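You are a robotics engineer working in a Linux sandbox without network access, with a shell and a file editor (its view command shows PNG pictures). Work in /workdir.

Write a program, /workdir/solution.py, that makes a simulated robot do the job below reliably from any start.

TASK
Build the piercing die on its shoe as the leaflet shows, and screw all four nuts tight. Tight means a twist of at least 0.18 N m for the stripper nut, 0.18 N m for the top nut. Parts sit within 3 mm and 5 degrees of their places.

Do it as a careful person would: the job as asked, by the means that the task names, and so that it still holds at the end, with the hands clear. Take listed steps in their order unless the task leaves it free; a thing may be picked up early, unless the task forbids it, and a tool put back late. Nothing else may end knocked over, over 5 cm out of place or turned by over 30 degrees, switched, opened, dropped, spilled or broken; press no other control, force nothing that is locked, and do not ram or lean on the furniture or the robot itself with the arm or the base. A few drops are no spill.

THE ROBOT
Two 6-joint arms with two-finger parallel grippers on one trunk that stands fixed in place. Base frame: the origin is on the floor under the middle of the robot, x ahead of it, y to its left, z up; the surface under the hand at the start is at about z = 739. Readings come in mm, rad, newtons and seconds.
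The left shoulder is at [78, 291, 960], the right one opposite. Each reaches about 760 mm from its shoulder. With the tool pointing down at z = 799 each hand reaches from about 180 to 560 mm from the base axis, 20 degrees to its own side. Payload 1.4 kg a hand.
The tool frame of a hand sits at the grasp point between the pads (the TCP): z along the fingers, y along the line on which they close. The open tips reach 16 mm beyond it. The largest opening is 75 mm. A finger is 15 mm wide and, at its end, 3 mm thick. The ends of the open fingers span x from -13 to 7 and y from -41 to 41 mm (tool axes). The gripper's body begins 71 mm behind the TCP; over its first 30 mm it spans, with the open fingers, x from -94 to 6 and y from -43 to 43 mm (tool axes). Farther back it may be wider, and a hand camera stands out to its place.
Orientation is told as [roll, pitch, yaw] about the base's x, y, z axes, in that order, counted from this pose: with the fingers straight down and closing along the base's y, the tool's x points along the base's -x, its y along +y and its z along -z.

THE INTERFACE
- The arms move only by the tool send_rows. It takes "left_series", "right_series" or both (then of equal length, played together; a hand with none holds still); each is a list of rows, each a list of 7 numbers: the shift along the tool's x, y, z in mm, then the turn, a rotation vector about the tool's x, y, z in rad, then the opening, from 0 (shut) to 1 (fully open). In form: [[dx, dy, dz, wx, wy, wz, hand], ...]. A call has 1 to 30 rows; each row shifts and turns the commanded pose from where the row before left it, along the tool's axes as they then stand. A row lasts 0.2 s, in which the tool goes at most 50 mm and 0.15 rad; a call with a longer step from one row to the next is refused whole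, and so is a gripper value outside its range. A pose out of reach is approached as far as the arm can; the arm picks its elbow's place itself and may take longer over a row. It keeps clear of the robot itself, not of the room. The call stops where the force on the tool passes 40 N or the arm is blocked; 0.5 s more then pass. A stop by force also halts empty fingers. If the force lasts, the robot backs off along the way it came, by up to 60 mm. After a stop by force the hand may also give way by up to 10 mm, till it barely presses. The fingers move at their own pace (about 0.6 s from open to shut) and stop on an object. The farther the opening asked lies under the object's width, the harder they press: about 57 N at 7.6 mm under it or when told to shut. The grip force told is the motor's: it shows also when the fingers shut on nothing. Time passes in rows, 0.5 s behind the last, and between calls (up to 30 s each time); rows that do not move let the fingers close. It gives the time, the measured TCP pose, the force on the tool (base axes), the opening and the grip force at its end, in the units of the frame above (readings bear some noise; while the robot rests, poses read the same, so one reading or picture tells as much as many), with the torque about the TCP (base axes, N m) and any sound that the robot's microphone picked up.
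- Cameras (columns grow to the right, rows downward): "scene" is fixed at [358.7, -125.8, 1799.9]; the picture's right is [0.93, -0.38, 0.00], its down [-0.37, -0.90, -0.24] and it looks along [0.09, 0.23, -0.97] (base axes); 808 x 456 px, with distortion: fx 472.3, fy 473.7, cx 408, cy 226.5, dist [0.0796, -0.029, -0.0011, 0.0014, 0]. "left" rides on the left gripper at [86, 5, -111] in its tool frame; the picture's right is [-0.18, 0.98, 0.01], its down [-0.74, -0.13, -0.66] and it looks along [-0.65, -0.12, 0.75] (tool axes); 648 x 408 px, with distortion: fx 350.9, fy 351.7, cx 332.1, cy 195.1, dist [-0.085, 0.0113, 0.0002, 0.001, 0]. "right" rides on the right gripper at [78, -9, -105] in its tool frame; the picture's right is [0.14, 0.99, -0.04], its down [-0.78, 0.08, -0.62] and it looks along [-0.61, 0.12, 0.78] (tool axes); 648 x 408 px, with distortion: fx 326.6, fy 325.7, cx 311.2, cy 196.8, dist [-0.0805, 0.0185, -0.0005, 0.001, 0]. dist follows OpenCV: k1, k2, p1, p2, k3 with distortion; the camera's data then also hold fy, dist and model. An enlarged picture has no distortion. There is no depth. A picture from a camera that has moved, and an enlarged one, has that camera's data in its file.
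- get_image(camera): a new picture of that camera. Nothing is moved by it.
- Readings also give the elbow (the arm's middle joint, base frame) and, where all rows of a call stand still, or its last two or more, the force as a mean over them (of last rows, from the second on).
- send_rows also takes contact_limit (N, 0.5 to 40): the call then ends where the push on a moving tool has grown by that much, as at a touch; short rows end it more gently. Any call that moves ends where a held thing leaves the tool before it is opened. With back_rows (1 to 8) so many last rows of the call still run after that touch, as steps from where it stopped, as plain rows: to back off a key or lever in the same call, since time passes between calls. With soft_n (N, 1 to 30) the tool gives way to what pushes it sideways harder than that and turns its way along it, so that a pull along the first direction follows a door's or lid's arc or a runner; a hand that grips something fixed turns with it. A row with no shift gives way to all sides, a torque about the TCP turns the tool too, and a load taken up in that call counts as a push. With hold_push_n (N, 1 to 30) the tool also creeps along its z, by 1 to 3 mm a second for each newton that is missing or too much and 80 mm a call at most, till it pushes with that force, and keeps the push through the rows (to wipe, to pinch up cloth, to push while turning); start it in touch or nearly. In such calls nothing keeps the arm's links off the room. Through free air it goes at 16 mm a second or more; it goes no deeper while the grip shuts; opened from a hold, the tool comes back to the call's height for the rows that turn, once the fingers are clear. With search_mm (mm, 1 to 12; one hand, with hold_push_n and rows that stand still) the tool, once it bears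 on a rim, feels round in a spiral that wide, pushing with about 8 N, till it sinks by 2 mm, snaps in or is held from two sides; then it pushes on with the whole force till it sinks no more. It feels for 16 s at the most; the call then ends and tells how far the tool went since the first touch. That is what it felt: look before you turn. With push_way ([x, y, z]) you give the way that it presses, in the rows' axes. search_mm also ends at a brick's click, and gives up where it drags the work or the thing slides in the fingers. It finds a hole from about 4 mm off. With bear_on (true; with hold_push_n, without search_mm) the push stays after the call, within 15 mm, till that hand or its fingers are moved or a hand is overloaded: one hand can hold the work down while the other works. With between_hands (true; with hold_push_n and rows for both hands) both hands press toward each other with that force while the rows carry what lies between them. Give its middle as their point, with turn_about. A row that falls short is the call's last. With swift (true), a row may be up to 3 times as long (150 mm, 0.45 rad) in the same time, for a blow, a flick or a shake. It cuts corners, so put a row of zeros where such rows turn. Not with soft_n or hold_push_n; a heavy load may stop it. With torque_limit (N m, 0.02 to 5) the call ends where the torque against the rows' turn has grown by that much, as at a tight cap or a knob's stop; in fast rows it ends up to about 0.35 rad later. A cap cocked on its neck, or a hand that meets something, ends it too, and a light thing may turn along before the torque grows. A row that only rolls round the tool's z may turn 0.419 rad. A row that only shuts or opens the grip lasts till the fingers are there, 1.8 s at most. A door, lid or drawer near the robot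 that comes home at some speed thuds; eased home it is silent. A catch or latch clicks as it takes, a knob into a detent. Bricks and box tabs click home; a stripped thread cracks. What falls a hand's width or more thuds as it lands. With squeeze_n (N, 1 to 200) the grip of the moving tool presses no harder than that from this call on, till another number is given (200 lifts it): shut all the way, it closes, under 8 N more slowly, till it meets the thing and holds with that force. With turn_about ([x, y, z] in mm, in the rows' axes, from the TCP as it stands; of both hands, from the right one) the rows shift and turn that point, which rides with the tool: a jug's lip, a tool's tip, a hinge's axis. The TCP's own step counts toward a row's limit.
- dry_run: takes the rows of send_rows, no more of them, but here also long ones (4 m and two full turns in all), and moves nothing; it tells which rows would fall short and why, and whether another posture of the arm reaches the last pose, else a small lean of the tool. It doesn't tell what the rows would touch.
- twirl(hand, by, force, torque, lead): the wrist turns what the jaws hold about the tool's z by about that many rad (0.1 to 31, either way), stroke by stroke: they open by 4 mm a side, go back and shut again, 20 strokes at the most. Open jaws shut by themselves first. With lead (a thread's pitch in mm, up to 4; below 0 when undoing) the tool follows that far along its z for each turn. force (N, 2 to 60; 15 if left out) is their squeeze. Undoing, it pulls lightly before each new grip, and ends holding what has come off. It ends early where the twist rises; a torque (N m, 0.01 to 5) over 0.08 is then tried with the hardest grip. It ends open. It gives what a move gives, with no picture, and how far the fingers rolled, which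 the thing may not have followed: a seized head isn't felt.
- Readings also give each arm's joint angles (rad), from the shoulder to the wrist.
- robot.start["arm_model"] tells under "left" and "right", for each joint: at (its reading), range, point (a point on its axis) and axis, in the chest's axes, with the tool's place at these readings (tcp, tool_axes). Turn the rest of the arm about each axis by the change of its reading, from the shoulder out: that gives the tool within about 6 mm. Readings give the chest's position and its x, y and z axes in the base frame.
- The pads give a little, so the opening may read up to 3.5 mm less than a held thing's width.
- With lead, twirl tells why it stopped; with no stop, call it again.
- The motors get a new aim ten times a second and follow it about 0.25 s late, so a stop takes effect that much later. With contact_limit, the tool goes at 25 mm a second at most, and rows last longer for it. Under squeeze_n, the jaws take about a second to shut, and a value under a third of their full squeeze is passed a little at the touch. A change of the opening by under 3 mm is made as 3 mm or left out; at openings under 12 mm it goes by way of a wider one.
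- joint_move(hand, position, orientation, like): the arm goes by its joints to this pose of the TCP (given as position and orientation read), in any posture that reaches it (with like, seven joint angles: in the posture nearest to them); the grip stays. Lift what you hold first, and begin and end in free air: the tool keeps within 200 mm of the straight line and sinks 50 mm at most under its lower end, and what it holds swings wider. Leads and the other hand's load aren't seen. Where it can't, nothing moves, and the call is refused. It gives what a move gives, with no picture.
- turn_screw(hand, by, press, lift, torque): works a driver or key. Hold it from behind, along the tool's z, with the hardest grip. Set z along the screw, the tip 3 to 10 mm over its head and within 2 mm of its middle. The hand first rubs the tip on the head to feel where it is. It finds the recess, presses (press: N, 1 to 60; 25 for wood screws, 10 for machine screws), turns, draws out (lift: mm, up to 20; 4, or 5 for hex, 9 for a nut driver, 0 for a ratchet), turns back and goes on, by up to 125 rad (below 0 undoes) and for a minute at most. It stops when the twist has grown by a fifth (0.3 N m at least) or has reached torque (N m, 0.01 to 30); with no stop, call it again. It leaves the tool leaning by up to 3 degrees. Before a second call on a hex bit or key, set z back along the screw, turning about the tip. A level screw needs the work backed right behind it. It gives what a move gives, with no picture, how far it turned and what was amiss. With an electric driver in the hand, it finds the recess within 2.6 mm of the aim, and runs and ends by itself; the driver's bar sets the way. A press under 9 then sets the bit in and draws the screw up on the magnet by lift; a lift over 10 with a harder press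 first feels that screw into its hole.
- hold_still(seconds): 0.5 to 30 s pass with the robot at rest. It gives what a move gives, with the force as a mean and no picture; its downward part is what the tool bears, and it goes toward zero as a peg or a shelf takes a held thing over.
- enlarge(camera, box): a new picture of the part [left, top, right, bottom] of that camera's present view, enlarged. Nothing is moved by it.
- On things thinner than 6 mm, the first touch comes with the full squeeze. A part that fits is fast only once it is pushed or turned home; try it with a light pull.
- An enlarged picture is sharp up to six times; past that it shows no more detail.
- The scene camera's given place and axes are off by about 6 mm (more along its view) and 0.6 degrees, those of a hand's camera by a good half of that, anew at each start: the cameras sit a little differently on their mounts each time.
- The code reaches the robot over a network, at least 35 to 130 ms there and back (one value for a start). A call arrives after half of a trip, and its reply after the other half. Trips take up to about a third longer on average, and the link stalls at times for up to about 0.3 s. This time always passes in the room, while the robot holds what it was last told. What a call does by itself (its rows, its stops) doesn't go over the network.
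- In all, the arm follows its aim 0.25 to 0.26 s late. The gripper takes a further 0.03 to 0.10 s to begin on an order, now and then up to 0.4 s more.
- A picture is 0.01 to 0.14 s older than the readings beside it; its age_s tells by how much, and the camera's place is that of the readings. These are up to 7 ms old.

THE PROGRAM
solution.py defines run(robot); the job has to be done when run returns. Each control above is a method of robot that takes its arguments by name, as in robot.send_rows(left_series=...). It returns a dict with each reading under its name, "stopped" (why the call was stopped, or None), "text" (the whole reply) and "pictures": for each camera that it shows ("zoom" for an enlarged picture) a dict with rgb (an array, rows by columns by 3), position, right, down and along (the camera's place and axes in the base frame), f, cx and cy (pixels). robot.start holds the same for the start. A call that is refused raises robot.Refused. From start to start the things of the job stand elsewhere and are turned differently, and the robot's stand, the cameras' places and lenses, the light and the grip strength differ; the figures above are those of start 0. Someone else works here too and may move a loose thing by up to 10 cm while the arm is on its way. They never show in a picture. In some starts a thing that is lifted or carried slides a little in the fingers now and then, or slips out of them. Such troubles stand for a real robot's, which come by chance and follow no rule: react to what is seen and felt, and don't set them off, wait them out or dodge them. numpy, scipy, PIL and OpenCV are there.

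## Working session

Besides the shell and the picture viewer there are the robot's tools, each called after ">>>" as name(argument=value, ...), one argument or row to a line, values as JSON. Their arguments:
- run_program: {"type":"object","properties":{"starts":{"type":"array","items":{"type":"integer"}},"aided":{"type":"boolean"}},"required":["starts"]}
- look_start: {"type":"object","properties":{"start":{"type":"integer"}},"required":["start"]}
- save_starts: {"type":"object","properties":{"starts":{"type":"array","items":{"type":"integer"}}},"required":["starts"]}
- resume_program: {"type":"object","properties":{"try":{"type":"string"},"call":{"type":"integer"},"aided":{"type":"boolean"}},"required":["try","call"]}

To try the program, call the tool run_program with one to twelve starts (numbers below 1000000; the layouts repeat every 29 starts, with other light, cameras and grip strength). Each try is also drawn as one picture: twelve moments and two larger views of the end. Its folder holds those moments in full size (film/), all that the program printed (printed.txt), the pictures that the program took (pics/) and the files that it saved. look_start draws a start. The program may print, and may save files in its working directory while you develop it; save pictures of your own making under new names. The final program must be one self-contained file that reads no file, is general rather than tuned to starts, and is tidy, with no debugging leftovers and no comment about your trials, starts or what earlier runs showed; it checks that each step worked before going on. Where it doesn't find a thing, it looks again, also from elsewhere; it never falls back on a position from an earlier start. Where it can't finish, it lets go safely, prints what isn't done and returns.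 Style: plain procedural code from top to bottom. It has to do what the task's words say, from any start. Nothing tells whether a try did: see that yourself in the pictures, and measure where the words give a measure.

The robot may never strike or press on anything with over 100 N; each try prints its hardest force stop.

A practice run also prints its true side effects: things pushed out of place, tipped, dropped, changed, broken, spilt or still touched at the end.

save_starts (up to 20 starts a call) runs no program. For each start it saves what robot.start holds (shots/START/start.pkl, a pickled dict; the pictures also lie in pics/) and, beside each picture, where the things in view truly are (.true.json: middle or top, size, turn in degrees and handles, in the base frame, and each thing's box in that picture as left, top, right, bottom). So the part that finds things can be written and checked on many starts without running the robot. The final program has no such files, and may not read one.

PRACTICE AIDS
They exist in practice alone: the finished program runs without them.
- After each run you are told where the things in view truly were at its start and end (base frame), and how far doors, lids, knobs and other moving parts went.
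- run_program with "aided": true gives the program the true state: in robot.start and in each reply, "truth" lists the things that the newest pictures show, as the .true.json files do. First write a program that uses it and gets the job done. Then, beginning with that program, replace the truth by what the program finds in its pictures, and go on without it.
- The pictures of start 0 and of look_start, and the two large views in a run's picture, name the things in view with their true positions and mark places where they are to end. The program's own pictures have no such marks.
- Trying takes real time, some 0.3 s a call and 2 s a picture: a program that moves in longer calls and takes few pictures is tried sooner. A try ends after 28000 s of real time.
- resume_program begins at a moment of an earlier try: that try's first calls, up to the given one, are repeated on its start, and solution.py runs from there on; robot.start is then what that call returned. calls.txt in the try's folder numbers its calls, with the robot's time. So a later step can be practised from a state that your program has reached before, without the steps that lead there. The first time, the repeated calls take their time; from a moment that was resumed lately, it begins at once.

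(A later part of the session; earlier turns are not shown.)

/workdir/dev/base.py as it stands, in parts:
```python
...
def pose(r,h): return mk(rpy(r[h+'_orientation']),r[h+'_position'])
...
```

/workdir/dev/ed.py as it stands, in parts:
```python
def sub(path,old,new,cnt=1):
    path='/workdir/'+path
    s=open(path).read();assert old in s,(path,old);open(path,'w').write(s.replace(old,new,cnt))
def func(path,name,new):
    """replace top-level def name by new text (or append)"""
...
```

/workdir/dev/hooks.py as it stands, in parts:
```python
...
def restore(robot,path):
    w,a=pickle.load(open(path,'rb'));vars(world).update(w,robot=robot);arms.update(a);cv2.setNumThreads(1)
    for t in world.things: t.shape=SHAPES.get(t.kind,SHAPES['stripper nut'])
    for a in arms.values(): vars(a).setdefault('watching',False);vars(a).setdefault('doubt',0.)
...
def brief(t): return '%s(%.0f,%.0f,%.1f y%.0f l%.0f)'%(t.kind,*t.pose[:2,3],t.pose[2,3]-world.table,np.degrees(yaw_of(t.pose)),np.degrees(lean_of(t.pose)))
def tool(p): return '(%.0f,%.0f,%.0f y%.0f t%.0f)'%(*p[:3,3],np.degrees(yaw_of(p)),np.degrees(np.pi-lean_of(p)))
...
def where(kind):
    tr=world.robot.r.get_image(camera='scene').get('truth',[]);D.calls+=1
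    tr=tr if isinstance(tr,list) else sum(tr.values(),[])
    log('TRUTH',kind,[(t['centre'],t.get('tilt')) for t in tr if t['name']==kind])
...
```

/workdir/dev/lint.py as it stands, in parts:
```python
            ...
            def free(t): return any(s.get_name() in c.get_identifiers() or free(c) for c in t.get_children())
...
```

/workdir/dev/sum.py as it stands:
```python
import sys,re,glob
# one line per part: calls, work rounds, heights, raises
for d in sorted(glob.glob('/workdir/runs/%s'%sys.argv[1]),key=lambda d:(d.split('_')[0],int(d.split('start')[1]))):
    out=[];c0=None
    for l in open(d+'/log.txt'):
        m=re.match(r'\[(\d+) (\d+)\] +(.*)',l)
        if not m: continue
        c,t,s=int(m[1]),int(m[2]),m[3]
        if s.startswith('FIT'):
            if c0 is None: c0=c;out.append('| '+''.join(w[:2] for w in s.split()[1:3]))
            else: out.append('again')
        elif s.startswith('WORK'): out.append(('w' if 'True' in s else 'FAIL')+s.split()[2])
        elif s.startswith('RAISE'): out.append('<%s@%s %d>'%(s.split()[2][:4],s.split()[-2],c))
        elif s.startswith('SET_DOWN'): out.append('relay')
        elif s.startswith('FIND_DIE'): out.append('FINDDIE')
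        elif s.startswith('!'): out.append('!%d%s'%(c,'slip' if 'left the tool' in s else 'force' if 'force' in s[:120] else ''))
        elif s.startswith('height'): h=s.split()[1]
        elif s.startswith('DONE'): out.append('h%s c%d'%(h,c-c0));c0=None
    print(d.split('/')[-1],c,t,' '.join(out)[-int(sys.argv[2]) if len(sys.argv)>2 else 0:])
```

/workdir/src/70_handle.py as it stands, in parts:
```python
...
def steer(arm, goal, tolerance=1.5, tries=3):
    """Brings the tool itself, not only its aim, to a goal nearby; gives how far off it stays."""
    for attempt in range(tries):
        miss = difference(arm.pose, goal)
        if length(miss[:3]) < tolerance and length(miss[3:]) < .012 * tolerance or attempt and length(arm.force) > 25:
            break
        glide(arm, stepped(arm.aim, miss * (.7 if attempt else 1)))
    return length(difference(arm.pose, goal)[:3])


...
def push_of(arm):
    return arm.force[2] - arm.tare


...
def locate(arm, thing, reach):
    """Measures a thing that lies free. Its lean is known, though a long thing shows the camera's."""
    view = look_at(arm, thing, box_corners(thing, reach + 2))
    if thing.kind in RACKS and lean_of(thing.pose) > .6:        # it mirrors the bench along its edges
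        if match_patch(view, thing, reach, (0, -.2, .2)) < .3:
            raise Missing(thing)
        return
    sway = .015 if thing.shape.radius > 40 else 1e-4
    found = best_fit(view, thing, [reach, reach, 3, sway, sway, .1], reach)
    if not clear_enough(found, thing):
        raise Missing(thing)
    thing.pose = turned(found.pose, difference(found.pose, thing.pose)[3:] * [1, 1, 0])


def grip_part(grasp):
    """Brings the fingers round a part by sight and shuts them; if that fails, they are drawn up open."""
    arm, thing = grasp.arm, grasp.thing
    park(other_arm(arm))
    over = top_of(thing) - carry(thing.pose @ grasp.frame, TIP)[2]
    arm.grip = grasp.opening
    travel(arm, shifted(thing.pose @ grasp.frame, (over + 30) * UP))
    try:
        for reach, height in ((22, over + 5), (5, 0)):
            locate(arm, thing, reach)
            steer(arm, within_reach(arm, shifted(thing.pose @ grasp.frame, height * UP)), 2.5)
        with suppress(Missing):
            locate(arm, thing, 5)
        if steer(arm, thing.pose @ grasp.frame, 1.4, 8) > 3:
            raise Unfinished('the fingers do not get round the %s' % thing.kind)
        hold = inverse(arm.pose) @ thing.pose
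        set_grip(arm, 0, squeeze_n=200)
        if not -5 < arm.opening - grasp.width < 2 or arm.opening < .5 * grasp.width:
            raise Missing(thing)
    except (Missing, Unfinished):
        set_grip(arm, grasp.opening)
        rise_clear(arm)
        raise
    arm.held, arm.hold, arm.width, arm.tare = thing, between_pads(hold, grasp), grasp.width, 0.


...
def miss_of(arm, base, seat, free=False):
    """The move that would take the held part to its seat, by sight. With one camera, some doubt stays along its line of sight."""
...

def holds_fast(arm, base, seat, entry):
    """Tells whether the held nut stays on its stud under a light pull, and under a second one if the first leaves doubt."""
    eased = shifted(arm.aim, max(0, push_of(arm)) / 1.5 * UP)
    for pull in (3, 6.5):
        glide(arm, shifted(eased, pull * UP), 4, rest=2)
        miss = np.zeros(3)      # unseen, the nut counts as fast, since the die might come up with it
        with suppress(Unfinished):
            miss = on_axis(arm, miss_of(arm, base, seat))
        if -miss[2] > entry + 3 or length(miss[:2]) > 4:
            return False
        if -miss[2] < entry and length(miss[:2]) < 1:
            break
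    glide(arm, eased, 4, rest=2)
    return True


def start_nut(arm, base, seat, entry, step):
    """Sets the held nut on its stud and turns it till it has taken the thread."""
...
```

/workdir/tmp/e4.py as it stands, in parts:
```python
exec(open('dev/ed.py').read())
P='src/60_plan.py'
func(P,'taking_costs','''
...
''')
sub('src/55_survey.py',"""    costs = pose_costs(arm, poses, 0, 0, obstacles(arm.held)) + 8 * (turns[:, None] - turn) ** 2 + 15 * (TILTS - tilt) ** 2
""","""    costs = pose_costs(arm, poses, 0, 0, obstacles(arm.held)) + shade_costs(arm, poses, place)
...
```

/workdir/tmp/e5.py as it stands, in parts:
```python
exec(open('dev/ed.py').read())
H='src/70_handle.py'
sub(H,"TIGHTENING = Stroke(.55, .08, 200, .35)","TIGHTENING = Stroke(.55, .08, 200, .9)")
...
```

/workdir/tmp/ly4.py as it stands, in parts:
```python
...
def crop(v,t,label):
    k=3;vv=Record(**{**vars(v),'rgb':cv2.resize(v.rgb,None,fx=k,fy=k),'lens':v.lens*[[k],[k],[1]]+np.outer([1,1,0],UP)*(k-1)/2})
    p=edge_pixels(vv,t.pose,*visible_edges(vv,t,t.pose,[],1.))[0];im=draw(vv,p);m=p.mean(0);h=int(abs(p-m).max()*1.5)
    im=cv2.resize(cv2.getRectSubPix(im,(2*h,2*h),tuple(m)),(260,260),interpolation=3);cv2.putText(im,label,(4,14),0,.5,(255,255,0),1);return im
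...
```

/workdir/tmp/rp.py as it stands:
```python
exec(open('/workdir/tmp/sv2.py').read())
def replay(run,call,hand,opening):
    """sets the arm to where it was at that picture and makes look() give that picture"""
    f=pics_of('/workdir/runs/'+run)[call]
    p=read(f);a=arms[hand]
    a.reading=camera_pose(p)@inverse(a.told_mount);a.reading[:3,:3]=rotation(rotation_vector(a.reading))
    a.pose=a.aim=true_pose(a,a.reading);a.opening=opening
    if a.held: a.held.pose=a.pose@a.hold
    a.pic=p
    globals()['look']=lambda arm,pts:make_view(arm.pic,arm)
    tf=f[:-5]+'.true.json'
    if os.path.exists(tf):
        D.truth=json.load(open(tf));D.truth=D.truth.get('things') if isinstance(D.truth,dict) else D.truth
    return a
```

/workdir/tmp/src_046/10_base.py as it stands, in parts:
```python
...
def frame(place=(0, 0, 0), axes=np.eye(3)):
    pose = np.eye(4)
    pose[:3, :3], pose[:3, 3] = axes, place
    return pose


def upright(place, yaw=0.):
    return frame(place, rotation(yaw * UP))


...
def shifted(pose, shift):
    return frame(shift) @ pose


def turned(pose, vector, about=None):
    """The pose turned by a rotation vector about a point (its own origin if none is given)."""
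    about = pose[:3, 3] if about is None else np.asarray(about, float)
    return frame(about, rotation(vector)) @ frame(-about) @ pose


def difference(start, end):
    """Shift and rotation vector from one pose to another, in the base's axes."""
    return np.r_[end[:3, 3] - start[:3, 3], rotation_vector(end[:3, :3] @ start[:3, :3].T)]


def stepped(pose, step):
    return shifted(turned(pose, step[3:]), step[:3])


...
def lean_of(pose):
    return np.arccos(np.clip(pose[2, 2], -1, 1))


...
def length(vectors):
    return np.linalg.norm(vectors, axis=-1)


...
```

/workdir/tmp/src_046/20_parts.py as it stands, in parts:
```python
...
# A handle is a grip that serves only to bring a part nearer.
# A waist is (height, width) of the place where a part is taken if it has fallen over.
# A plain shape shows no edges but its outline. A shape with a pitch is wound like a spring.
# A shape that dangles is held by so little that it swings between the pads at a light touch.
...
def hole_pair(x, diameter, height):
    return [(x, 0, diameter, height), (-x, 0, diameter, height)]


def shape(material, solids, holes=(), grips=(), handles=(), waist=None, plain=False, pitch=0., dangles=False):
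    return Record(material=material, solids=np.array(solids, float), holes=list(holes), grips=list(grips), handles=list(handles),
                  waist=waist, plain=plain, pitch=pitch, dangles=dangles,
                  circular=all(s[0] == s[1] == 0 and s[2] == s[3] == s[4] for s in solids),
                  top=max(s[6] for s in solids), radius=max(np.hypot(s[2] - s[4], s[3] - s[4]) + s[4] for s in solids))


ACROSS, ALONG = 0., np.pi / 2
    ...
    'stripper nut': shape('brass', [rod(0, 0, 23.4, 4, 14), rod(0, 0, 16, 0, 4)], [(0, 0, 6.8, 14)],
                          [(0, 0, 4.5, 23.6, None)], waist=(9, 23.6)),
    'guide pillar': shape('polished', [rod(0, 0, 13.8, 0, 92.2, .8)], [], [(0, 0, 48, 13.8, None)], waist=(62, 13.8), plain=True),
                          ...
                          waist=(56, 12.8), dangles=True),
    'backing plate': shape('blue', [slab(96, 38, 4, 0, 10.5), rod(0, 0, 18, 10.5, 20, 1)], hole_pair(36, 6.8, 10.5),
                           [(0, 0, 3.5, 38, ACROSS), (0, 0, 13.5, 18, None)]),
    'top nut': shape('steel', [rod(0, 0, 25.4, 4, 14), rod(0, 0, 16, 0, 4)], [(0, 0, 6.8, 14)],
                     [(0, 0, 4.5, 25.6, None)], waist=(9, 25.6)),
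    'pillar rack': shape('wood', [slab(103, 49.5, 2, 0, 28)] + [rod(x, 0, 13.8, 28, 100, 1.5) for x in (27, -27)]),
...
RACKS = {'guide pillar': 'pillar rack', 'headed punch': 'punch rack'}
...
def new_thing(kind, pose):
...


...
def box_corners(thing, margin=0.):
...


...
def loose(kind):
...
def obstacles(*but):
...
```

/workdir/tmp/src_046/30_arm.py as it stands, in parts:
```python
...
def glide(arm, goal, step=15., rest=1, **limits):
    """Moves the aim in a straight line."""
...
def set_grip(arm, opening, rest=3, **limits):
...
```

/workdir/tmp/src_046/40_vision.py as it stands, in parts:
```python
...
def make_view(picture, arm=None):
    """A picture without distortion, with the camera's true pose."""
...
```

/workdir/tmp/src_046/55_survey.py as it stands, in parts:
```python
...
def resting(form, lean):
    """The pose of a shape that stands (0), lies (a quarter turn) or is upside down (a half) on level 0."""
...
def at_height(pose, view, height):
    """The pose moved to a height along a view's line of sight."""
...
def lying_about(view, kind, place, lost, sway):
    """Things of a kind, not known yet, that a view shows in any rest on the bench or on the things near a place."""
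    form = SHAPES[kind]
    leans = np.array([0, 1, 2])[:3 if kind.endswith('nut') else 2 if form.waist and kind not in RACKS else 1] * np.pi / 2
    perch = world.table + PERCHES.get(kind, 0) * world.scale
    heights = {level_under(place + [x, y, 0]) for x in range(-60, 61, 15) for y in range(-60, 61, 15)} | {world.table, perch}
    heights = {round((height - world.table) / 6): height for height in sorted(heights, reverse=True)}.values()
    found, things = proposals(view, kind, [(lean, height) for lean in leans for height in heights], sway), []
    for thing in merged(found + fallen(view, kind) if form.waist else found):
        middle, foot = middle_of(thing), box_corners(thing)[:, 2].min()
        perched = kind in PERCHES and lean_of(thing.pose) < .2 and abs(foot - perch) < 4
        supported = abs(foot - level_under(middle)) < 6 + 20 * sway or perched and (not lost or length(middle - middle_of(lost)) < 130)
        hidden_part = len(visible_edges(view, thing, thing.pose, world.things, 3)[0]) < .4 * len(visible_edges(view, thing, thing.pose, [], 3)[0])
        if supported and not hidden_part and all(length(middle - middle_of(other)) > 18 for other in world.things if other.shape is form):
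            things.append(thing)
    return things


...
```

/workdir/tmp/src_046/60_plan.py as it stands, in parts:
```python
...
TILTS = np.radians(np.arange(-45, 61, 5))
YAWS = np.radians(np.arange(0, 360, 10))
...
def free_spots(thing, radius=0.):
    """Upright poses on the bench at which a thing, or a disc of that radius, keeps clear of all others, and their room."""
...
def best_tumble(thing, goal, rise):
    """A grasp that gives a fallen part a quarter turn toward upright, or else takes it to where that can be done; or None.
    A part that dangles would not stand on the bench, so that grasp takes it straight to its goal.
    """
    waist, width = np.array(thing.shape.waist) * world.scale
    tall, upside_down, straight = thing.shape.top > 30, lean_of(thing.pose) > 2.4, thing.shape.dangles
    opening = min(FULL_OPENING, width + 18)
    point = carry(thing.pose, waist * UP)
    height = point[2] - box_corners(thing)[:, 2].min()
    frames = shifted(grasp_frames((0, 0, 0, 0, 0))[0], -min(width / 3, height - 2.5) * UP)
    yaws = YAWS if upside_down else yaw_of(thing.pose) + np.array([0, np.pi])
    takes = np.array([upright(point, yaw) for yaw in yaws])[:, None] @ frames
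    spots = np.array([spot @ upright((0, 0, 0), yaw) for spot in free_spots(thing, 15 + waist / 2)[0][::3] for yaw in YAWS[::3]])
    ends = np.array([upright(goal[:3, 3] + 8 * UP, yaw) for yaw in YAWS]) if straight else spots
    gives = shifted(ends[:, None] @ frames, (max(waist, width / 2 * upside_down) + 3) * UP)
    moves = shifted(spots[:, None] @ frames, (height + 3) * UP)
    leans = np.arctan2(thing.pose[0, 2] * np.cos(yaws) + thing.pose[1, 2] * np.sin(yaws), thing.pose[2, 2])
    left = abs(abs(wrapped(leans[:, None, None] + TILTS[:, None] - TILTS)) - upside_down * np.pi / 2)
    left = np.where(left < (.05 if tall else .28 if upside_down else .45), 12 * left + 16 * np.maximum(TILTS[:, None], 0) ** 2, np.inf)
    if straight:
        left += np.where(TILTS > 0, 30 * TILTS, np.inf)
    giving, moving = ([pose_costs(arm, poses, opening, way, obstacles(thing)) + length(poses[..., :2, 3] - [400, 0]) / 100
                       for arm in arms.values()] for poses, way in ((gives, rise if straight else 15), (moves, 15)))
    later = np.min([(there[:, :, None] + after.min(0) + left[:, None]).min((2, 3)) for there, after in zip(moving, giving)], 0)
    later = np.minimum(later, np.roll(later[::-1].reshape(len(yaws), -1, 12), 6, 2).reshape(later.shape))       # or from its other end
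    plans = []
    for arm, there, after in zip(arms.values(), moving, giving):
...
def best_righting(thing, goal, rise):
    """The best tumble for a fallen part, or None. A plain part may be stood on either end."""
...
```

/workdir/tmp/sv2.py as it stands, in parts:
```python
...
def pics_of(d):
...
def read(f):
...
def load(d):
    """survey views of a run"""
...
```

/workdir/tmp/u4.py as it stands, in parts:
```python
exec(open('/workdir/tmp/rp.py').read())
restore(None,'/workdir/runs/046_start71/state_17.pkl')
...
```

View /workdir/tmp/a.png

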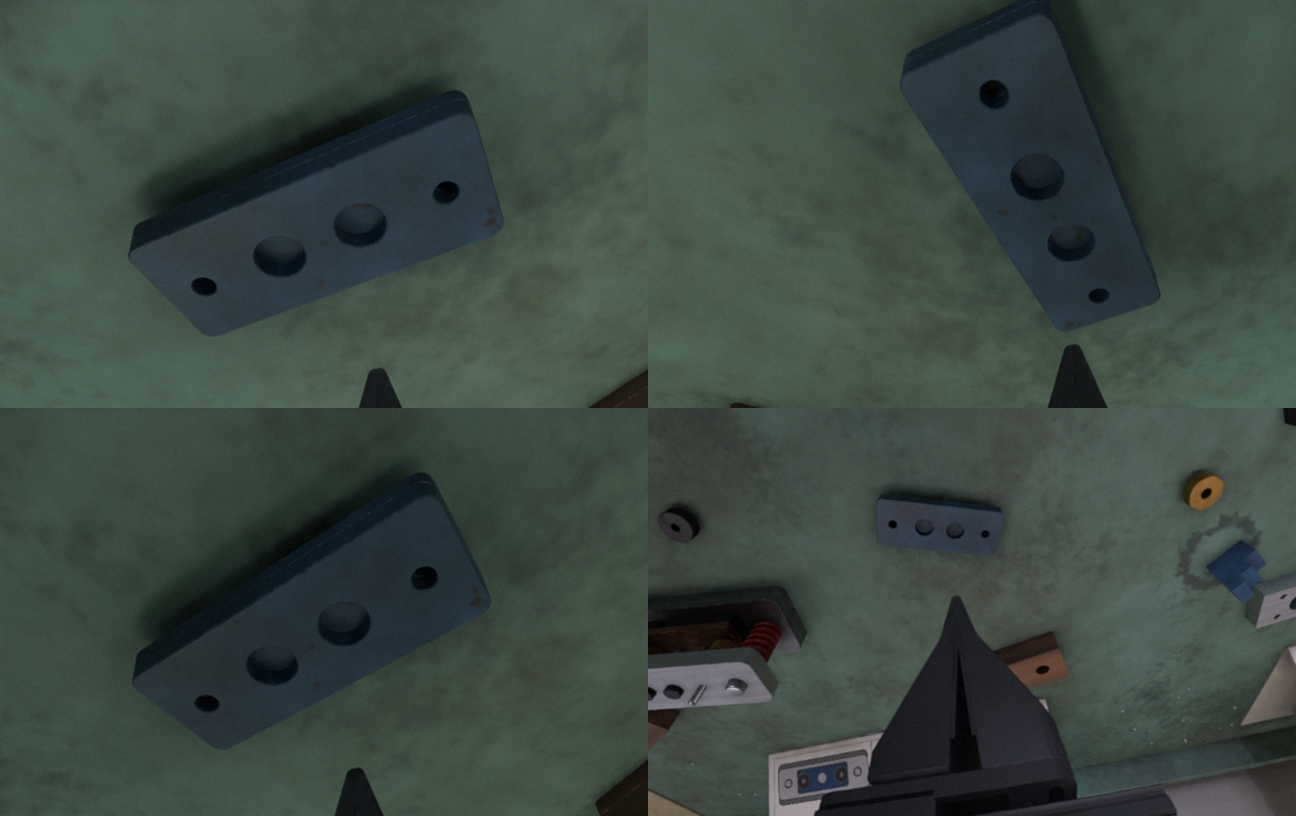

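```bash
cd /workdir && cat > tmp/e1.py <<'E'
exec(open('dev/ed.py').read())
H='src/70_handle.py'
func(H,'holds_fast','''
def holds_fast(arm, base, seat, entry):
    """Tells whether the held nut stays on its stud under a light pull; in doubt, whether it does not budge under a second one."""
    eased = shifted(arm.aim, max(0, push_of(arm)) / 1.5 * UP)
    miss = np.zeros(3)      # unseen, the nut counts as fast, since the die might come up with it
    for pull in (3, 7):
        glide(arm, shifted(eased, pull * UP), 4, rest=2)
        before = miss
        with suppress(Unfinished):
            miss = miss_of(arm, base, seat)[:3]
        if -miss[2] < entry + .5 and length(miss[:2]) < 1.5:
            break
        if -miss[2] > entry + 4 or pull > 3 and length(miss - before) > 1.5:
            return False
    glide(arm, eased, 4, rest=2)
    return True
''')
sub(H,'''        glide(arm, stepped(arm.aim, miss * (.7 if attempt else 1)))
''','''        if glide(arm, stepped(arm.aim, miss * (.7 if attempt else 1)))['stopped']:
            break
''')
sub(H,'''    """Measures a thing that lies free. Its lean is known, though a long thing shows the camera's."""''',
'''    """Measures a thing that lies free. Its lean is known, though a long thing shows the camera's, and it cannot sink into the bench."""''')
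sub(H,'''    thing.pose = turned(found.pose, difference(found.pose, thing.pose)[3:] * [1, 1, 0])
''','''    thing.pose = turned(found.pose, difference(found.pose, thing.pose)[3:] * [1, 1, 0])
    thing.pose = at_height(thing.pose, view, thing.pose[2, 3] + max(0, world.table - 4 - box_corners(thing)[:, 2].min()))
''')
sub(H,'''    arm, thing = grasp.arm, grasp.thing
    park''','''    arm, thing, start = grasp.arm, grasp.thing, grasp.thing.pose
    park''')
sub(H,'''    except (Missing, Unfinished):
        set_grip(arm, grasp.opening)''','''    except (Missing, Unfinished):
        thing.pose = start
        set_grip(arm, grasp.opening)''')
P='src/20_parts.py'
sub(P,'''# A waist is (height, width) of the place where a part is taken if it has fallen over.
''','''# A waist is (height, width) of the place where a part is taken if it has fallen over, by so many quarter turns at most.
''')
sub(P,'waist=None, plain=False','waist=None, turns=1, plain=False')
sub(P,'waist=waist, plain=plain','waist=waist, turns=turns if waist else 0, plain=plain')
sub(P,'waist=(9, 23.6))','waist=(9, 23.6), turns=2)')
sub(P,'waist=(9, 25.6))','waist=(9, 25.6), turns=2)')
sub(P,'''hole_pair(36, 6.8, 10.5),
                           [(0, 0, 3.5, 38, ACROSS), (0, 0, 13.5, 18, None)]),''','''hole_pair(36, 6.8, 10.5) + hole_pair(12, 14, 0),
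                           [(0, 0, 3.5, 38, ACROSS), (0, 0, 13.5, 18, None)], waist=(5, 38), turns=2),''')
S='src/55_survey.py'
sub(S,'''    leans = np.array([0, 1, 2])[:3 if kind.endswith('nut') else 2 if form.waist and kind not in RACKS else 1] * np.pi / 2
''','''    leans = np.arange(1 if kind in RACKS else 1 + form.turns) * np.pi / 2
''')
sub(S,'if form.waist else found)','if form.waist and form.radius < 40 else found)')
L='src/60_plan.py'
sub(L,'''    A part that dangles would not stand on the bench, so that grasp takes it straight to its goal.
    """
    waist, width = np.array(thing.shape.waist) * world.scale
    tall, upside_down, straight = thing.shape.top > 30, lean_of(thing.pose) > 2.4, thing.shape.dangles
''','''    A part that dangles would not stand on the bench, so that grasp takes it straight to its goal.
    A plate that is upside down is set on its end beyond its balance, so that it tips onto its foot.
    """
    waist, width, long = np.r_[thing.shape.waist, thing.shape.solids[0, 2]] * world.scale
    tall, upside_down, straight = thing.shape.top > 30, lean_of(thing.pose) > 2.4, thing.shape.dangles
    tips = upside_down and not thing.shape.circular
''')
sub(L,'-min(width / 3, height - 2.5) * UP)\n    yaws = YAWS if upside_down else','-min(width / 3, waist, height - 2.5) * UP)\n    yaws = YAWS if upside_down and not tips else')
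sub(L,'free_spots(thing, 15 + waist / 2)[0][::3] for yaw in YAWS[::3]])','free_spots(thing, max(15 + waist / 2, long))[0][::3] for yaw in YAWS[::3]])')
sub(L,'''    gives = shifted(ends[:, None] @ frames, (max(waist, width / 2 * upside_down) + 3) * UP)
''','''    stands = np.array([frame([.75 * long * tips * np.sign(tilt), 0, max(waist, long * upside_down) + 3]) for tilt in TILTS])
    gives = ends[:, None] @ stands @ frames
''')
sub(L,'- upside_down * np.pi / 2)\n    left = np.where(left < (.05 if tall else','- upside_down * np.pi / 2 + tips * .22)\n    left = np.where(left < (.05 if tall or tips else')
E
python3 tmp/e1.py; cat > tmp/ud.py <<'E'
exec(open('/workdir/tmp/rp.py').read())
restore(None,'/workdir/runs/046_start58/state_15.pkl')
k='backing plate'
world.things=obstacles(*loose(k))
for c in (1085,1087,1089,1091,1105,1107,1119,1129):
    a=replay('046_start58',c,'left',0);v=make_view(a.pic,a);t=time.time()
    r=lying_about(v,k,np.array([480,320,world.table]),None,.1 if c in(1087,1091,1107) else .01)
    print(c,[(brief(x),round(x.worth,1)) for x in r],round(time.time()-t,1))
E
python3 tmp/ud.py
```

```text
1085 [('backing plate(476,323,20.0 y71 l179)', np.float64(25.4)), ('backing plate(484,346,20.0 y71 l180)', np.float64(0.9)), ('backing plate(484,321,0.0 y71 l2)', np.float64(0.5))] 2.1
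1087 [('backing plate(476,320,20.0 y72 l179)', np.float64(34.9))] 0.7
1089 [('backing plate(476,320,20.0 y71 l179)', np.float64(31.7)), ('backing plate(485,326,-0.0 y73 l2)', np.float64(2.3))] 1.6
1091 [('backing plate(477,319,20.0 y72 l179)', np.float64(23.1)), ('backing plate(469,296,20.0 y72 l174)', np.float64(0.4))] 0.8
1105 [('backing plate(474,324,20.0 y72 l178)', np.float64(28.8)), ('backing plate(481,319,0.0 y70 l2)', np.float64(3.1))] 2.0
1107 [('backing plate(476,320,20.0 y72 l179)', np.float64(53.5)), ('backing plate(480,315,0.0 y72 l1)', np.float64(6.0))] 0.6
1119 [('backing plate(475,320,20.0 y72 l179)', np.float64(17.7))] 2.1
1129 [('backing plate(475,320,20.0 y72 l179)', np.float64(33.6))] 0.7
```

```bash
cd /workdir && cat > tmp/ud2.py <<'E'
exec(open('/workdir/tmp/rp.py').read())
k='backing plate'
rng=np.random.default_rng(1)
for run in ('58','59','20'):
  restore(None,'/workdir/runs/046_start%s/state_15.pkl'%run)
  world.things=obstacles(*loose(k));world.variety=0
  th=new_thing(k,frame());S,room=free_spots(th);world.things.append(th)
  for i in range(6):
    s=S[rng.integers(len(S))] if i or run!='58' else upright([476,320,world.table],np.radians(72))
    th.pose=s@resting(th.shape,np.pi)
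    out=[brief(th)[13:]]
    for j in range(4):
        t=time.time();g=best_righting(th,world.shoe.pose,30)
        if not g: out.append('NONE');break
        take=tool(th.pose@g.frame);th.pose=g.goal
        out.append('%s c%.1f %s->%s %s lo %.0f %.0fs'%(g.arm.hand[0],g.cost,take,tool(g.goal@g.frame),brief(th)[13:],box_corners(th)[:,2].min()-world.table,time.time()-t))
        if lean_of(th.pose)<2: break
    print(run,' | '.join(out))
E
python3 tmp/ud2.py
```

```text
58 (476,320,20.0 y72 l180) | l c1.9 (473,312,759 y-108 t40)->(413,-2,794 y-60 t60) (415,-7,52.1 y120 l80) lo 5 1s
58 (440,240,20.0 y-0 l180) | l c7.1 (439,240,761 y-0 t10)->(399,20,764 y30 t10) (400,20,23.0 y30 l180) lo 3 1s | l c1.4 (393,16,762 y-150 t40)->(413,-2,794 y-60 t60) (415,-7,52.1 y120 l80) lo 5 1s
58 (460,-220,20.0 y60 l180) | r c7.1 (460,-221,761 y60 t10)->(399,20,764 y30 t10) (400,20,23.0 y30 l180) lo 3 1s | l c1.4 (393,16,762 y-150 t40)->(413,-2,794 y-60 t60) (415,-7,52.1 y120 l80) lo 5 1s
58 (500,-180,20.0 y120 l180) | r c4.3 (496,-173,759 y120 t40)->(422,7,794 y-30 t60) (427,5,52.1 y-30 l80) lo 5 1s
58 (540,240,20.0 y90 l180) | l c1.8 (540,248,759 y90 t40)->(413,-2,794 y-60 t60) (415,-7,52.1 y-60 l80) lo 5 1s
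58 (360,80,20.0 y60 l180) | l c1.9 (356,73,759 y-120 t40)->(413,-2,794 y-60 t60) (415,-7,52.1 y120 l80) lo 5 1s
59 (320,20,20.4 y60 l180) | r c8.1 (320,21,772 y60 t0)->(360,-59,775 y120 t0) (360,-60,23.4 y120 l180) lo 3 2s | r c1.6 (364,-67,773 y-60 t40)->(386,-0,806 y-0 t60) (391,-0,53.0 y180 l80) lo 5 1s
59 (440,-160,20.4 y60 l180) | r c8.4 (440,-161,772 y60 t10)->(340,-41,775 y120 t10) (340,-40,23.4 y120 l180) lo 3 1s | r c1.7 (344,-47,773 y-60 t40)->(386,-0,806 y-0 t60) (391,-0,53.0 y180 l80) lo 5 1s
59 (540,140,20.4 y150 l180) | NONE
59 (340,-0,20.4 y60 l180) | l c4.3 (336,-7,770 y-120 t40)->(386,0,806 y-0 t60) (391,0,53.0 y180 l80) lo 5 1s
59 (360,-160,20.4 y30 l180) | r c8.1 (361,-160,772 y30 t0)->(359,-59,775 y120 t0) (360,-60,23.4 y120 l180) lo 3 1s | r c1.6 (364,-67,773 y-60 t40)->(386,-0,806 y-0 t60) (391,-0,53.0 y180 l80) lo 5 1s
59 (460,-140,20.4 y90 l180) | r c6.6 (460,-148,770 y-90 t40)->(386,0,806 y0 t60) (391,0,53.0 y180 l80) lo 5 1s
20 (320,180,20.5 y60 l180) | l c10.7 (319,178,766 y-120 t5)->(301,-22,769 y-60 t5) (300,-20,23.5 y120 l180) lo 3 1s | r c3.4 (304,-27,767 y-60 t40)->(313,3,800 y60 t60) (316,7,53.2 y-120 l80) lo 5 1s
20 (300,120,20.5 y30 l180) | l c10.8 (298,119,766 y-150 t5)->(301,-22,769 y-60 t5) (300,-20,23.5 y120 l180) lo 3 1s | r c3.4 (304,-27,767 y-60 t40)->(313,3,800 y60 t60) (316,7,53.2 y-120 l80) lo 5 1s
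20 (500,240,20.5 y-0 l180) | l c10.5 (500,240,766 y-0 t5)->(300,-20,769 y-60 t5) (300,-20,23.5 y-60 l180) lo 3 1s | r c3.4 (304,-27,767 y-60 t40)->(313,3,800 y60 t60) (316,7,53.2 y60 l80) lo 5 1s
20 (300,60,20.5 y150 l180) | r c10.6 (298,61,766 y150 t5)->(298,-19,769 y150 t5) (300,-20,23.5 y150 l180) lo 3 1s | r c3.5 (307,-24,767 y-30 t40)->(313,3,800 y60 t60) (316,7,53.2 y-120 l80) lo 5 1s
20 (320,100,20.5 y90 l180) | l c5.4 (320,108,764 y90 t40)->(313,-43,800 y-60 t60) (316,-47,53.2 y-60 l80) lo 5 1s
20 (460,220,20.5 y120 l180) | l c18.1 (457,226,766 y-60 t40)->(297,-14,769 y-60 t40) (300,-20,23.5 y120 l180) lo 3 1s | r c3.4 (304,-27,767 y-60 t40)->(313,3,800 y60 t60) (316,7,53.2 y-120 l80) lo 5 1s
```

```bash
cd /workdir && python3 dev/sum.py '046_start59' 900;python3 dev/sum.py '046_start74' 900;python3 dev/sum.py '046_start24' 900;python3 dev/sum.py '046_start52' 900;python3 dev/sum.py '046_start76' 900; grep -nE "RAISE|  ! " runs/046_start59/log.txt | cut -c1-220
```

```text
046_start59 1303 2020 | dibu w11 h0.07 c41 | dibu w18 h0.15 c47 | stgu w13 h-0.15 c35 | stgu relay w12 h-0.08 c60 | stpl w13 h-0.34 c34 | stnu w9 !451 h0.19 c121 | stnu w20 !581 h-0.35 c142 | gupi w14 h1.28 c38 | gupi w14 h0.05 c35 | disp w17 h-0.09 c38 | disp relay w17 h1.06 c62 | pupl relay w14 h0.79 c58 | hepu w20 h0.09 c47 | hepu w20 h0.18 c47 | bapl w17 h0.61 c37 | tonu w17 h0.39 c137 | tonu w8 !1178 !1181 <Unfi@screw_down 1187> again !1288 h0.33 c196
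046_start74 1378 2270 FINDDIE | dibu w19 h-0.06 c48 | dibu w12 h0.07 c40 | stgu !230slip <Miss@play 230> again relay <Miss@choose_grasp 257> again relay <Miss@choose_grasp 295> again w16 h0.26 c122 | stgu w12 h0.25 c31 | stpl w14 h-0.06 c35 | stnu w9 !533 !542 h-0.27 c142 | stnu w8 !673 !683 h0.62 c141 | gupi w20 h0.56 c41 | gupi w18 h-1.2 c42 | disp w16 h0.56 c37 | disp w17 h-1.55 c39 | pupl relay w12 h2.61 c52 | hepu w17 h0.12 c43 | hepu w25 h0.07 c50 | bapl w11 h0.69 c33 | tonu w8 !1217 !1226 h0.06 c206 | tonu <Unfi@grip_part 1243> again w9 !1362 h0.34 c146
046_start24 1291 1846 | dibu w18 h0.14 c47 | dibu w43 <Unfi@inspect 249> again w7 h0.08 c103 | stgu w12 h0.19 c31 | stgu w15 h-0.28 c34 | stpl w11 h0.39 c33 | stnu w9 !479 h-0.09 c118 | stnu w9 !600 h-0.02 c121 | gupi w14 h0.79 c40 | gupi w14 h-1.16 c37 | disp w17 h0.84 c39 | disp w15 h-1.87 c35 | pupl w12 h0.59 c35 | hepu FAIL84 w28 h0.63 c146 | hepu w34 h0.41 c61 | bapl w15 h0.69 c36 | tonu w8 !1155 h0.43 c126 | tonu w9 !1275 h0.39 c120
046_start52 1220 1832 | dibu w18 h-0.11 c45 | dibu w41 h0.33 c67 | stgu <Miss@locate 242> again w15 h0.04 c47 | stgu w13 h0.04 c35 | stpl FAIL26 FINDDIE w18 h0.17 c81 | stnu w9 !512 !513 h-0.45 c125 | stnu relay w9 !647 h-0.41 c135 | gupi w13 h0.61 c39 | gupi w13 h0.7 c34 | disp w15 h0.51 c35 | disp w15 h0.59 c37 | pupl w12 h0.61 c35 | hepu w25 h0.53 c52 | hepu w17 h0.65 c42 | bapl w11 h0.37 c35 | tonu w9 !1069 h-0.02 c121 | tonu w9 !1194 h-0.09 c127
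046_start76 1373 2232 FINDDIE | dibu w30 h-0.15 c59 | dibu w14 h0.19 c45 | stgu w12 h0.1 c31 | stgu !276slip <Miss@play 276> again <Unfi@grip_part 293> again <Unfi@choose_grasp 293> again relay <Miss@choose_grasp 334> again w15 h0.09 c117 | stpl w11 h-0.24 c33 | stnu w12 !540 h-0.27 c140 | stnu w8 !672 h0.65 c134 | gupi w15 h0.95 c41 | gupi w14 h0.63 c37 | disp w16 h0.05 c39 | disp w17 h0.38 c38 | pupl relay w11 h1.15 c52 | hepu w20 <Unfi@inspect 946> again w28 h0.47 c107 | hepu w21 h-0.1 c47 | bapl w14 h0.57 c34 | tonu w8 !1209 h0.41 c140 | tonu w16 !1357 h-0.5 c148
446:[451 732]   ! send_rows stopped in row 5 (left hand): the torque grew by the amount asked; the commanded pose is now the measured one {'stopped in row 5 (left hand)': 'the torque grew by the amount asked; the command
600:[581 951]   ! send_rows stopped in row 21 (right hand): the torque grew by the amount asked; the commanded pose is now the measured one {'stopped in row 21 (right hand)': 'the torque grew by the amount asked; the com
1527:[1178 1830]   ! send_rows None {'right hand out of reach, approached as far as the arm can': 'row 13 (row 13: joint 4 at its end (1 is at the shoulder); short by 2.0 mm and 0.07 rad)'}
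1529:[1181 1832]   ! send_rows None {'right hand out of reach, approached as far as the arm can': 'row 3 (row 3: joint 4 at its end (1 is at the shoulder); short by 5.0 mm and 0.035 rad)'}
1532:[1187 1839] RAISE screw_down Unfinished the fingers do not get round the top nut at screw_down 523
1589:[1288 1999]   ! send_rows stopped in row 4 (right hand): the torque grew by the amount asked; the commanded pose is now the measured one {'stopped in row 4 (right hand)': 'the torque grew by the amount asked; the co
```

```bash
cd /workdir && grep CALIB runs/046_start59/log.txt | cut -c1-200; dev/W 046_start59 1131 1200 150; sed -n '/^1172 /,/^1187 /p' runs/046_start59/calls.txt | cut -c1-260
```

```text
[36 51] CALIB left True 13 off [-0.    0.17  0.72 -1.49  2.33 -0.24] mount [ 5.62 -1.83 -0.93  0.07  0.44  0.07] k 1.0174 table 740.74 shoe(486,36,0.0 y82 l0)
[69 98] CALIB right True 26 off [-0.69  1.78 -2.06  5.08 -1.44 -1.88] mount [ 3.33 -0.66  4.55 -0.01  0.21  0.18] k 1.0207 table 745.52 shoe(477,24,0.0 y81 l0)
[1131 1752] miss [-0.1 0.8 -6.1 3.2 -0.1 1.4] axis [-0.1 0.8 -6.1] push 8.04 ERR [0.4 0.3 0.3] tilt 1
[1131 1752] WORK True 8
[1131 1752] inserted
[1132 1756] travel left (270,430,976 y29 t9) miss [-2.2 -0. -0.5 0.2 -0.2 0.5]
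[1136 1762] miss [ 0.7 -0.1 -6.2 1.5 -1.3 92.5] axis [ 0. 0. -5.7] push -1.59 ERR [-1.2 -0.3 0.4] tilt 0
[1137 1764] nut started
[1140 1772] travel right (465,-10,899 y120 t10) miss [ 0.4 0.3 -0.2 0.6 -1. -0.1]
[1145 1777] steer 3 [-0.1 0.3 2.3 0.1 -0.1 -0. ]
[1147 1777] height 4.78 830 ERR [-0.9 -0.2 -1. ] tilt 0
[1148 1778] steer 1 [-0.5 0.4 1.2 0.1 -0.2 0.1]
[1151 1782] steer 3 [ 2.5 1.3 0.9 0.4 -0.6 -0.1]
[1154 1788] stroke 2.97 35 twist 0.060 F [ 1.01 0.81 -1.04] (470,-12,871 y-50 t10) shoe(479,23,1.8 y80 l1)
[1158 1794] height 5.21 831 ERR [0.6 0.6 0.4] tilt 0
[1161 1798] steer 3 [ 1.1 0.2 -3.5 0.4 -0.3 -0.1]
[1164 1801] steer 3 [-2. -2.3 2.6 -0.5 0.6 0.2]
[1167 1810] stroke 2.97 35 twist 0.020 F [-0.41 0. -0.22] (469,-9,871 y-51 t11) shoe(479,28,0.1 y83 l0)
[1171 1815] height 3.98 832 ERR [-1. 0.6 -0.8] tilt 0
[1172 1817] steer 1 [-0.4 -0.3 -0.9 1. -1. 0.3]
[1173 1818] steer 1 [ 0.6 0.4 1.7 0.3 -0.5 0.2]
[1176 1825] stroke 2.97 35 twist 0.060 F [ 2.73 2.98 -3.33] (477,-10,883 y-50 t10) shoe(485,25,2.7 y83 l1)
[1178 1830] ! send_rows None {'right hand out of reach, approached as far as the arm can': 'row 13 (row 13: joint 4 at its end (1 is at the shoulder);
[1180 1830] height 3.19 833 ERR [ 0.1 0.6 -0.6] tilt 0
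[1181 1832] ! send_rows None {'right hand out of reach, approached as far as the arm can': 'row 3 (row 3: joint 4 at its end (1 is at the shoulder); s
[1183 1834] steer 3 [-4.1 -3.2 -2.4 -0.1 -0.1 -0.4]
[1186 1837] steer 3 [-3.8 -4.8 -1.4 -0.6 0.9 -0.2]
[1187 1839] RAISE screw_down Unfinished the fingers do not get round the top nut at screw_down 523
[1187 1839] FIT top nut 36
[1189 1844] travel right (471,-16,929 y10 t25) miss [-3.5 -3.1 -3.6 -0.8 1.2 0.1]
[1192 1849] travel right (475,-11,898 y110 t20) miss [ 1.2 -3.9 2. -0.5 -0.5 -0.6]
[1197 1854] steer 3 [-0. 1.1 0.4 0.3 0.1 -0. ]
[1199 1854] height 3.7 843 ERR [ 0.1 0.6 -0.1] tilt 0
[1199 1854] steer 0 [-1.4 1.3 1.1 0.3 0.1 -0. ]
[1200 1856] steer 1 [ 0.5 -0.2 0.5 -0.3 -0.4 0.2]

1172 1816.7 s send_rows
1173 1817.9 s send_rows
1174 1819.3 s send_rows
1175 1823.5 s send_rows
1176 1825.0 s send_rows
1177 1826.8 s send_rows
1178 1830.1 s send_rows
1179 1830.2 s enlarge
1180 1830.4 s enlarge
1181 1831.7 s send_rows
1182 1832.7 s send_rows
1183 1833.8 s send_rows
1184 1835.0 s send_rows
1185 1836.0 s send_rows
1186 1837.0 s send_rows
1187 1838.6 s send_rows
```

```bash
cd /workdir && cat > tmp/tr.py <<'E'
import sys
exec(open('/workdir/tmp/sv2.py').read())
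# when did things that are no parts move
for d in sorted(glob.glob('/workdir/runs/%s'%sys.argv[1])):
    last={};out=[]
    for c,f in pics_of(d).items():
        tf=f[:-5]+'.true.json'
        if not os.path.exists(tf): continue
        T=json.load(open(tf));T=T.get('things') if isinstance(T,dict) else T
        for t in T:
            n=t['name']
            if n in SHAPES: continue
            p=np.array(t['centre'])
            if n in last and length(p-last[n][1])>(6 if 'shoe' in n else 3): out.append('%s %d-%d %s y%+d'%(n[:14],last[n][0],c,(p-last[n][1])[:2].astype(int),t.get('yaw',0)-last[n][2]))
            last[n]=c,p,t.get('yaw',0)
    print(os.path.basename(d),'; '.join(out)[:600])
E
python3 tmp/tr.py '046*'
```

```text
046_start20 
046_start24 
046_start52 
046_start57 
046_start58 
046_start59 
046_start60 
046_start67 
046_start70 
046_start71 
046_start74 
046_start76 
```

```bash
cd /workdir && ls runs/046_start24 | head -40 | tr '\n' ' '; ls runs/046_start24/pics | grep true | wc -l;  ls runs/046_start24/pics | grep true | head -3; ls runs/046_start24/film | tr '\n' ' '; grep SURVEY runs/046_start24/log.txt | tr ',' ' ' | grep -oE "(stand|shoe|stripper plate)\([^)]*\)";  grep SURVEY runs/046_start52/log.txt | tr ',' ' ' | grep -oE "(stand|shoe|stripper plate)\([^)]*\)"; grep -E "GRIP stripper plate|gripped.*stripper plate" runs/046_start{24,52,59}/log.txt | cut -c1-200
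```

```text
calls.txt dbg film film.png log.txt pics printed.txt solution.py state_10.pkl state_11.pkl state_12.pkl state_13.pkl state_14.pkl state_15.pkl state_16.pkl state_17.pkl state_18.pkl state_2.pkl state_3.pkl state_4.pkl state_5.pkl state_6.pkl state_7.pkl state_8.pkl state_9.pkl state_survey.pkl 0
00_0s.png 01_58s.png 02_116s.png 03_175s.png 04_285s.png 05_440s.png 06_673s.png 07_877s.png 08_1085s.png 09_1270s.png 10_1562s.png 11_1845s.png shoe(387 -30 0.0 y-11 l0)
stand(444 -306 0.0 y6 l0)
stripper plate(444 -306 15.4 y6 l0)
shoe(363 -15 0.0 y32 l0)
stand(390 -163 0.0 y38 l0)
stripper plate(390 -163 15.3 y38 l0)
runs/046_start24/log.txt:[342 489] GRIP stripper plate(444,-306,15.4 y6 l0) right cost 0.69 take (445,-306,762 y6 t0) give (382,-24,779 y-11 t0)
runs/046_start24/log.txt:[351 502]   gripped 42.1 of 42.34 stripper plate(443,-306,14.0 y5 l0)
runs/046_start52/log.txt:[320 467] GRIP stripper plate(390,-163,15.3 y38 l0) right cost 0.68 take (391,-162,765 y38 t0) give (362,-15,783 y32 t0)
runs/046_start52/log.txt:[330 483]   gripped 41.6 of 42.04 stripper plate(389,-162,15.9 y39 l0)
runs/046_start59/log.txt:[310 490] GRIP stripper plate(354,143,16.3 y121 l0) left cost 1.32 take (354,144,776 y-59 t10) give (470,28,792 y-99 t10)
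runs/046_start59/log.txt:[318 504]   gripped 44.5 of 44.91 stripper plate(358,144,14.2 y121 l0)
```

```bash
cd /workdir && ls runs/046_start52/film | tr '\n' ' '; python3 - <<'E'
from PIL import Image
import glob
s=Image.new('RGB',(1600,600))
for r,run in enumerate(('24','52')):
    F=sorted(glob.glob('runs/046_start%s/film/*.png'%run))
    for i,k in enumerate((0,5,6,11)):
        m=Image.open(F[k]).convert('RGB');print(m.size,end='');s.paste(m.resize((400,300)),(400*i,300*r))
s.save('tmp/a.png')
E
```

```text
00_0s.png 01_52s.png 02_105s.png 03_181s.png 04_298s.png 05_458s.png 06_633s.png 07_828s.png 08_1019s.png 09_1260s.png 10_1557s.png 11_1833s.png (640, 400)(640, 400)(640, 400)(640, 400)(640, 400)(640, 400)(640, 400)(640, 400)
```

View /workdir/tmp/a.png

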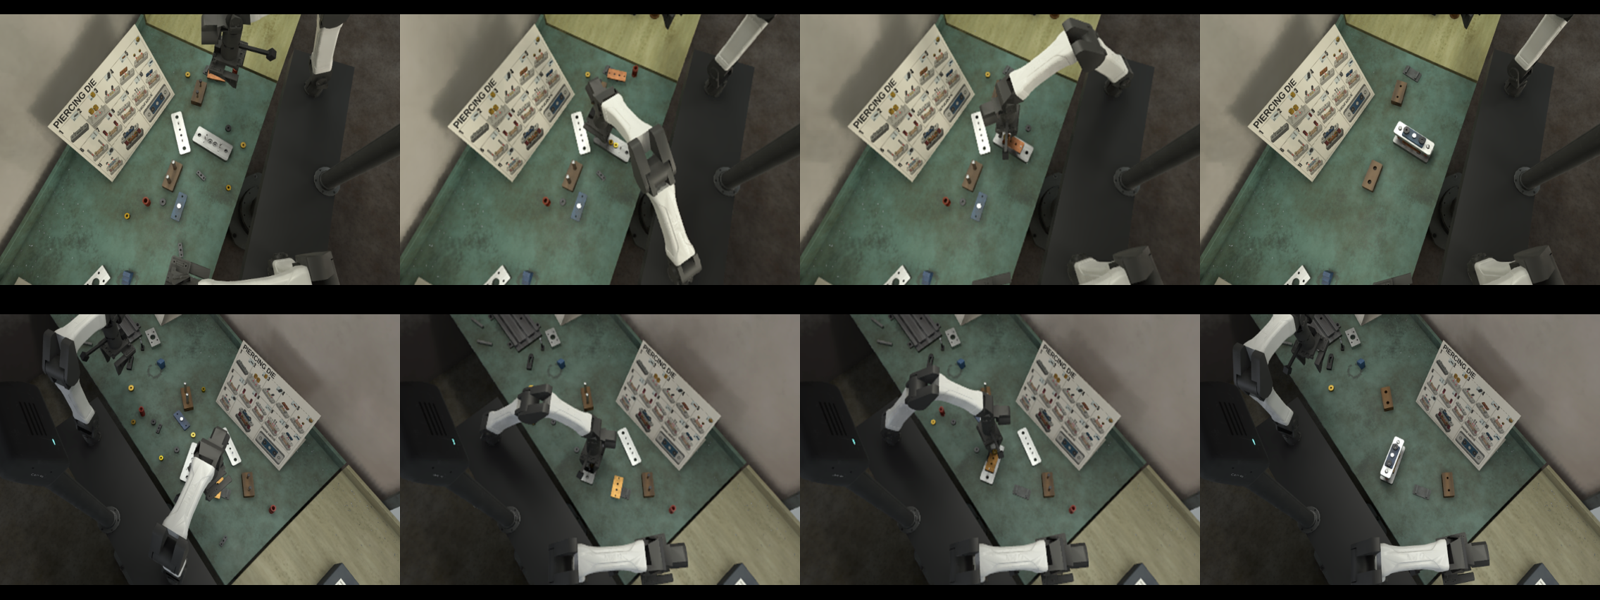

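```bash
cd /workdir && python3 - <<'E'
from PIL import Image
import glob
s=Image.new('RGB',(1600,400))
for r,(run,cx,cy) in enumerate((('24',345,100),('52',352,232))):
    F=sorted(glob.glob('runs/046_start%s/film/*.png'%run))
    for i,k in enumerate((0,1,2,3,4,5,6,11)):
        m=Image.open(F[k]).convert('RGB');s.paste(m.crop((cx-45,cy-45,cx+45,cy+45)).resize((200,200),Image.BICUBIC),(200*i,200*r))
s.save('tmp/a.png')
E
```

```text
(no output)
```

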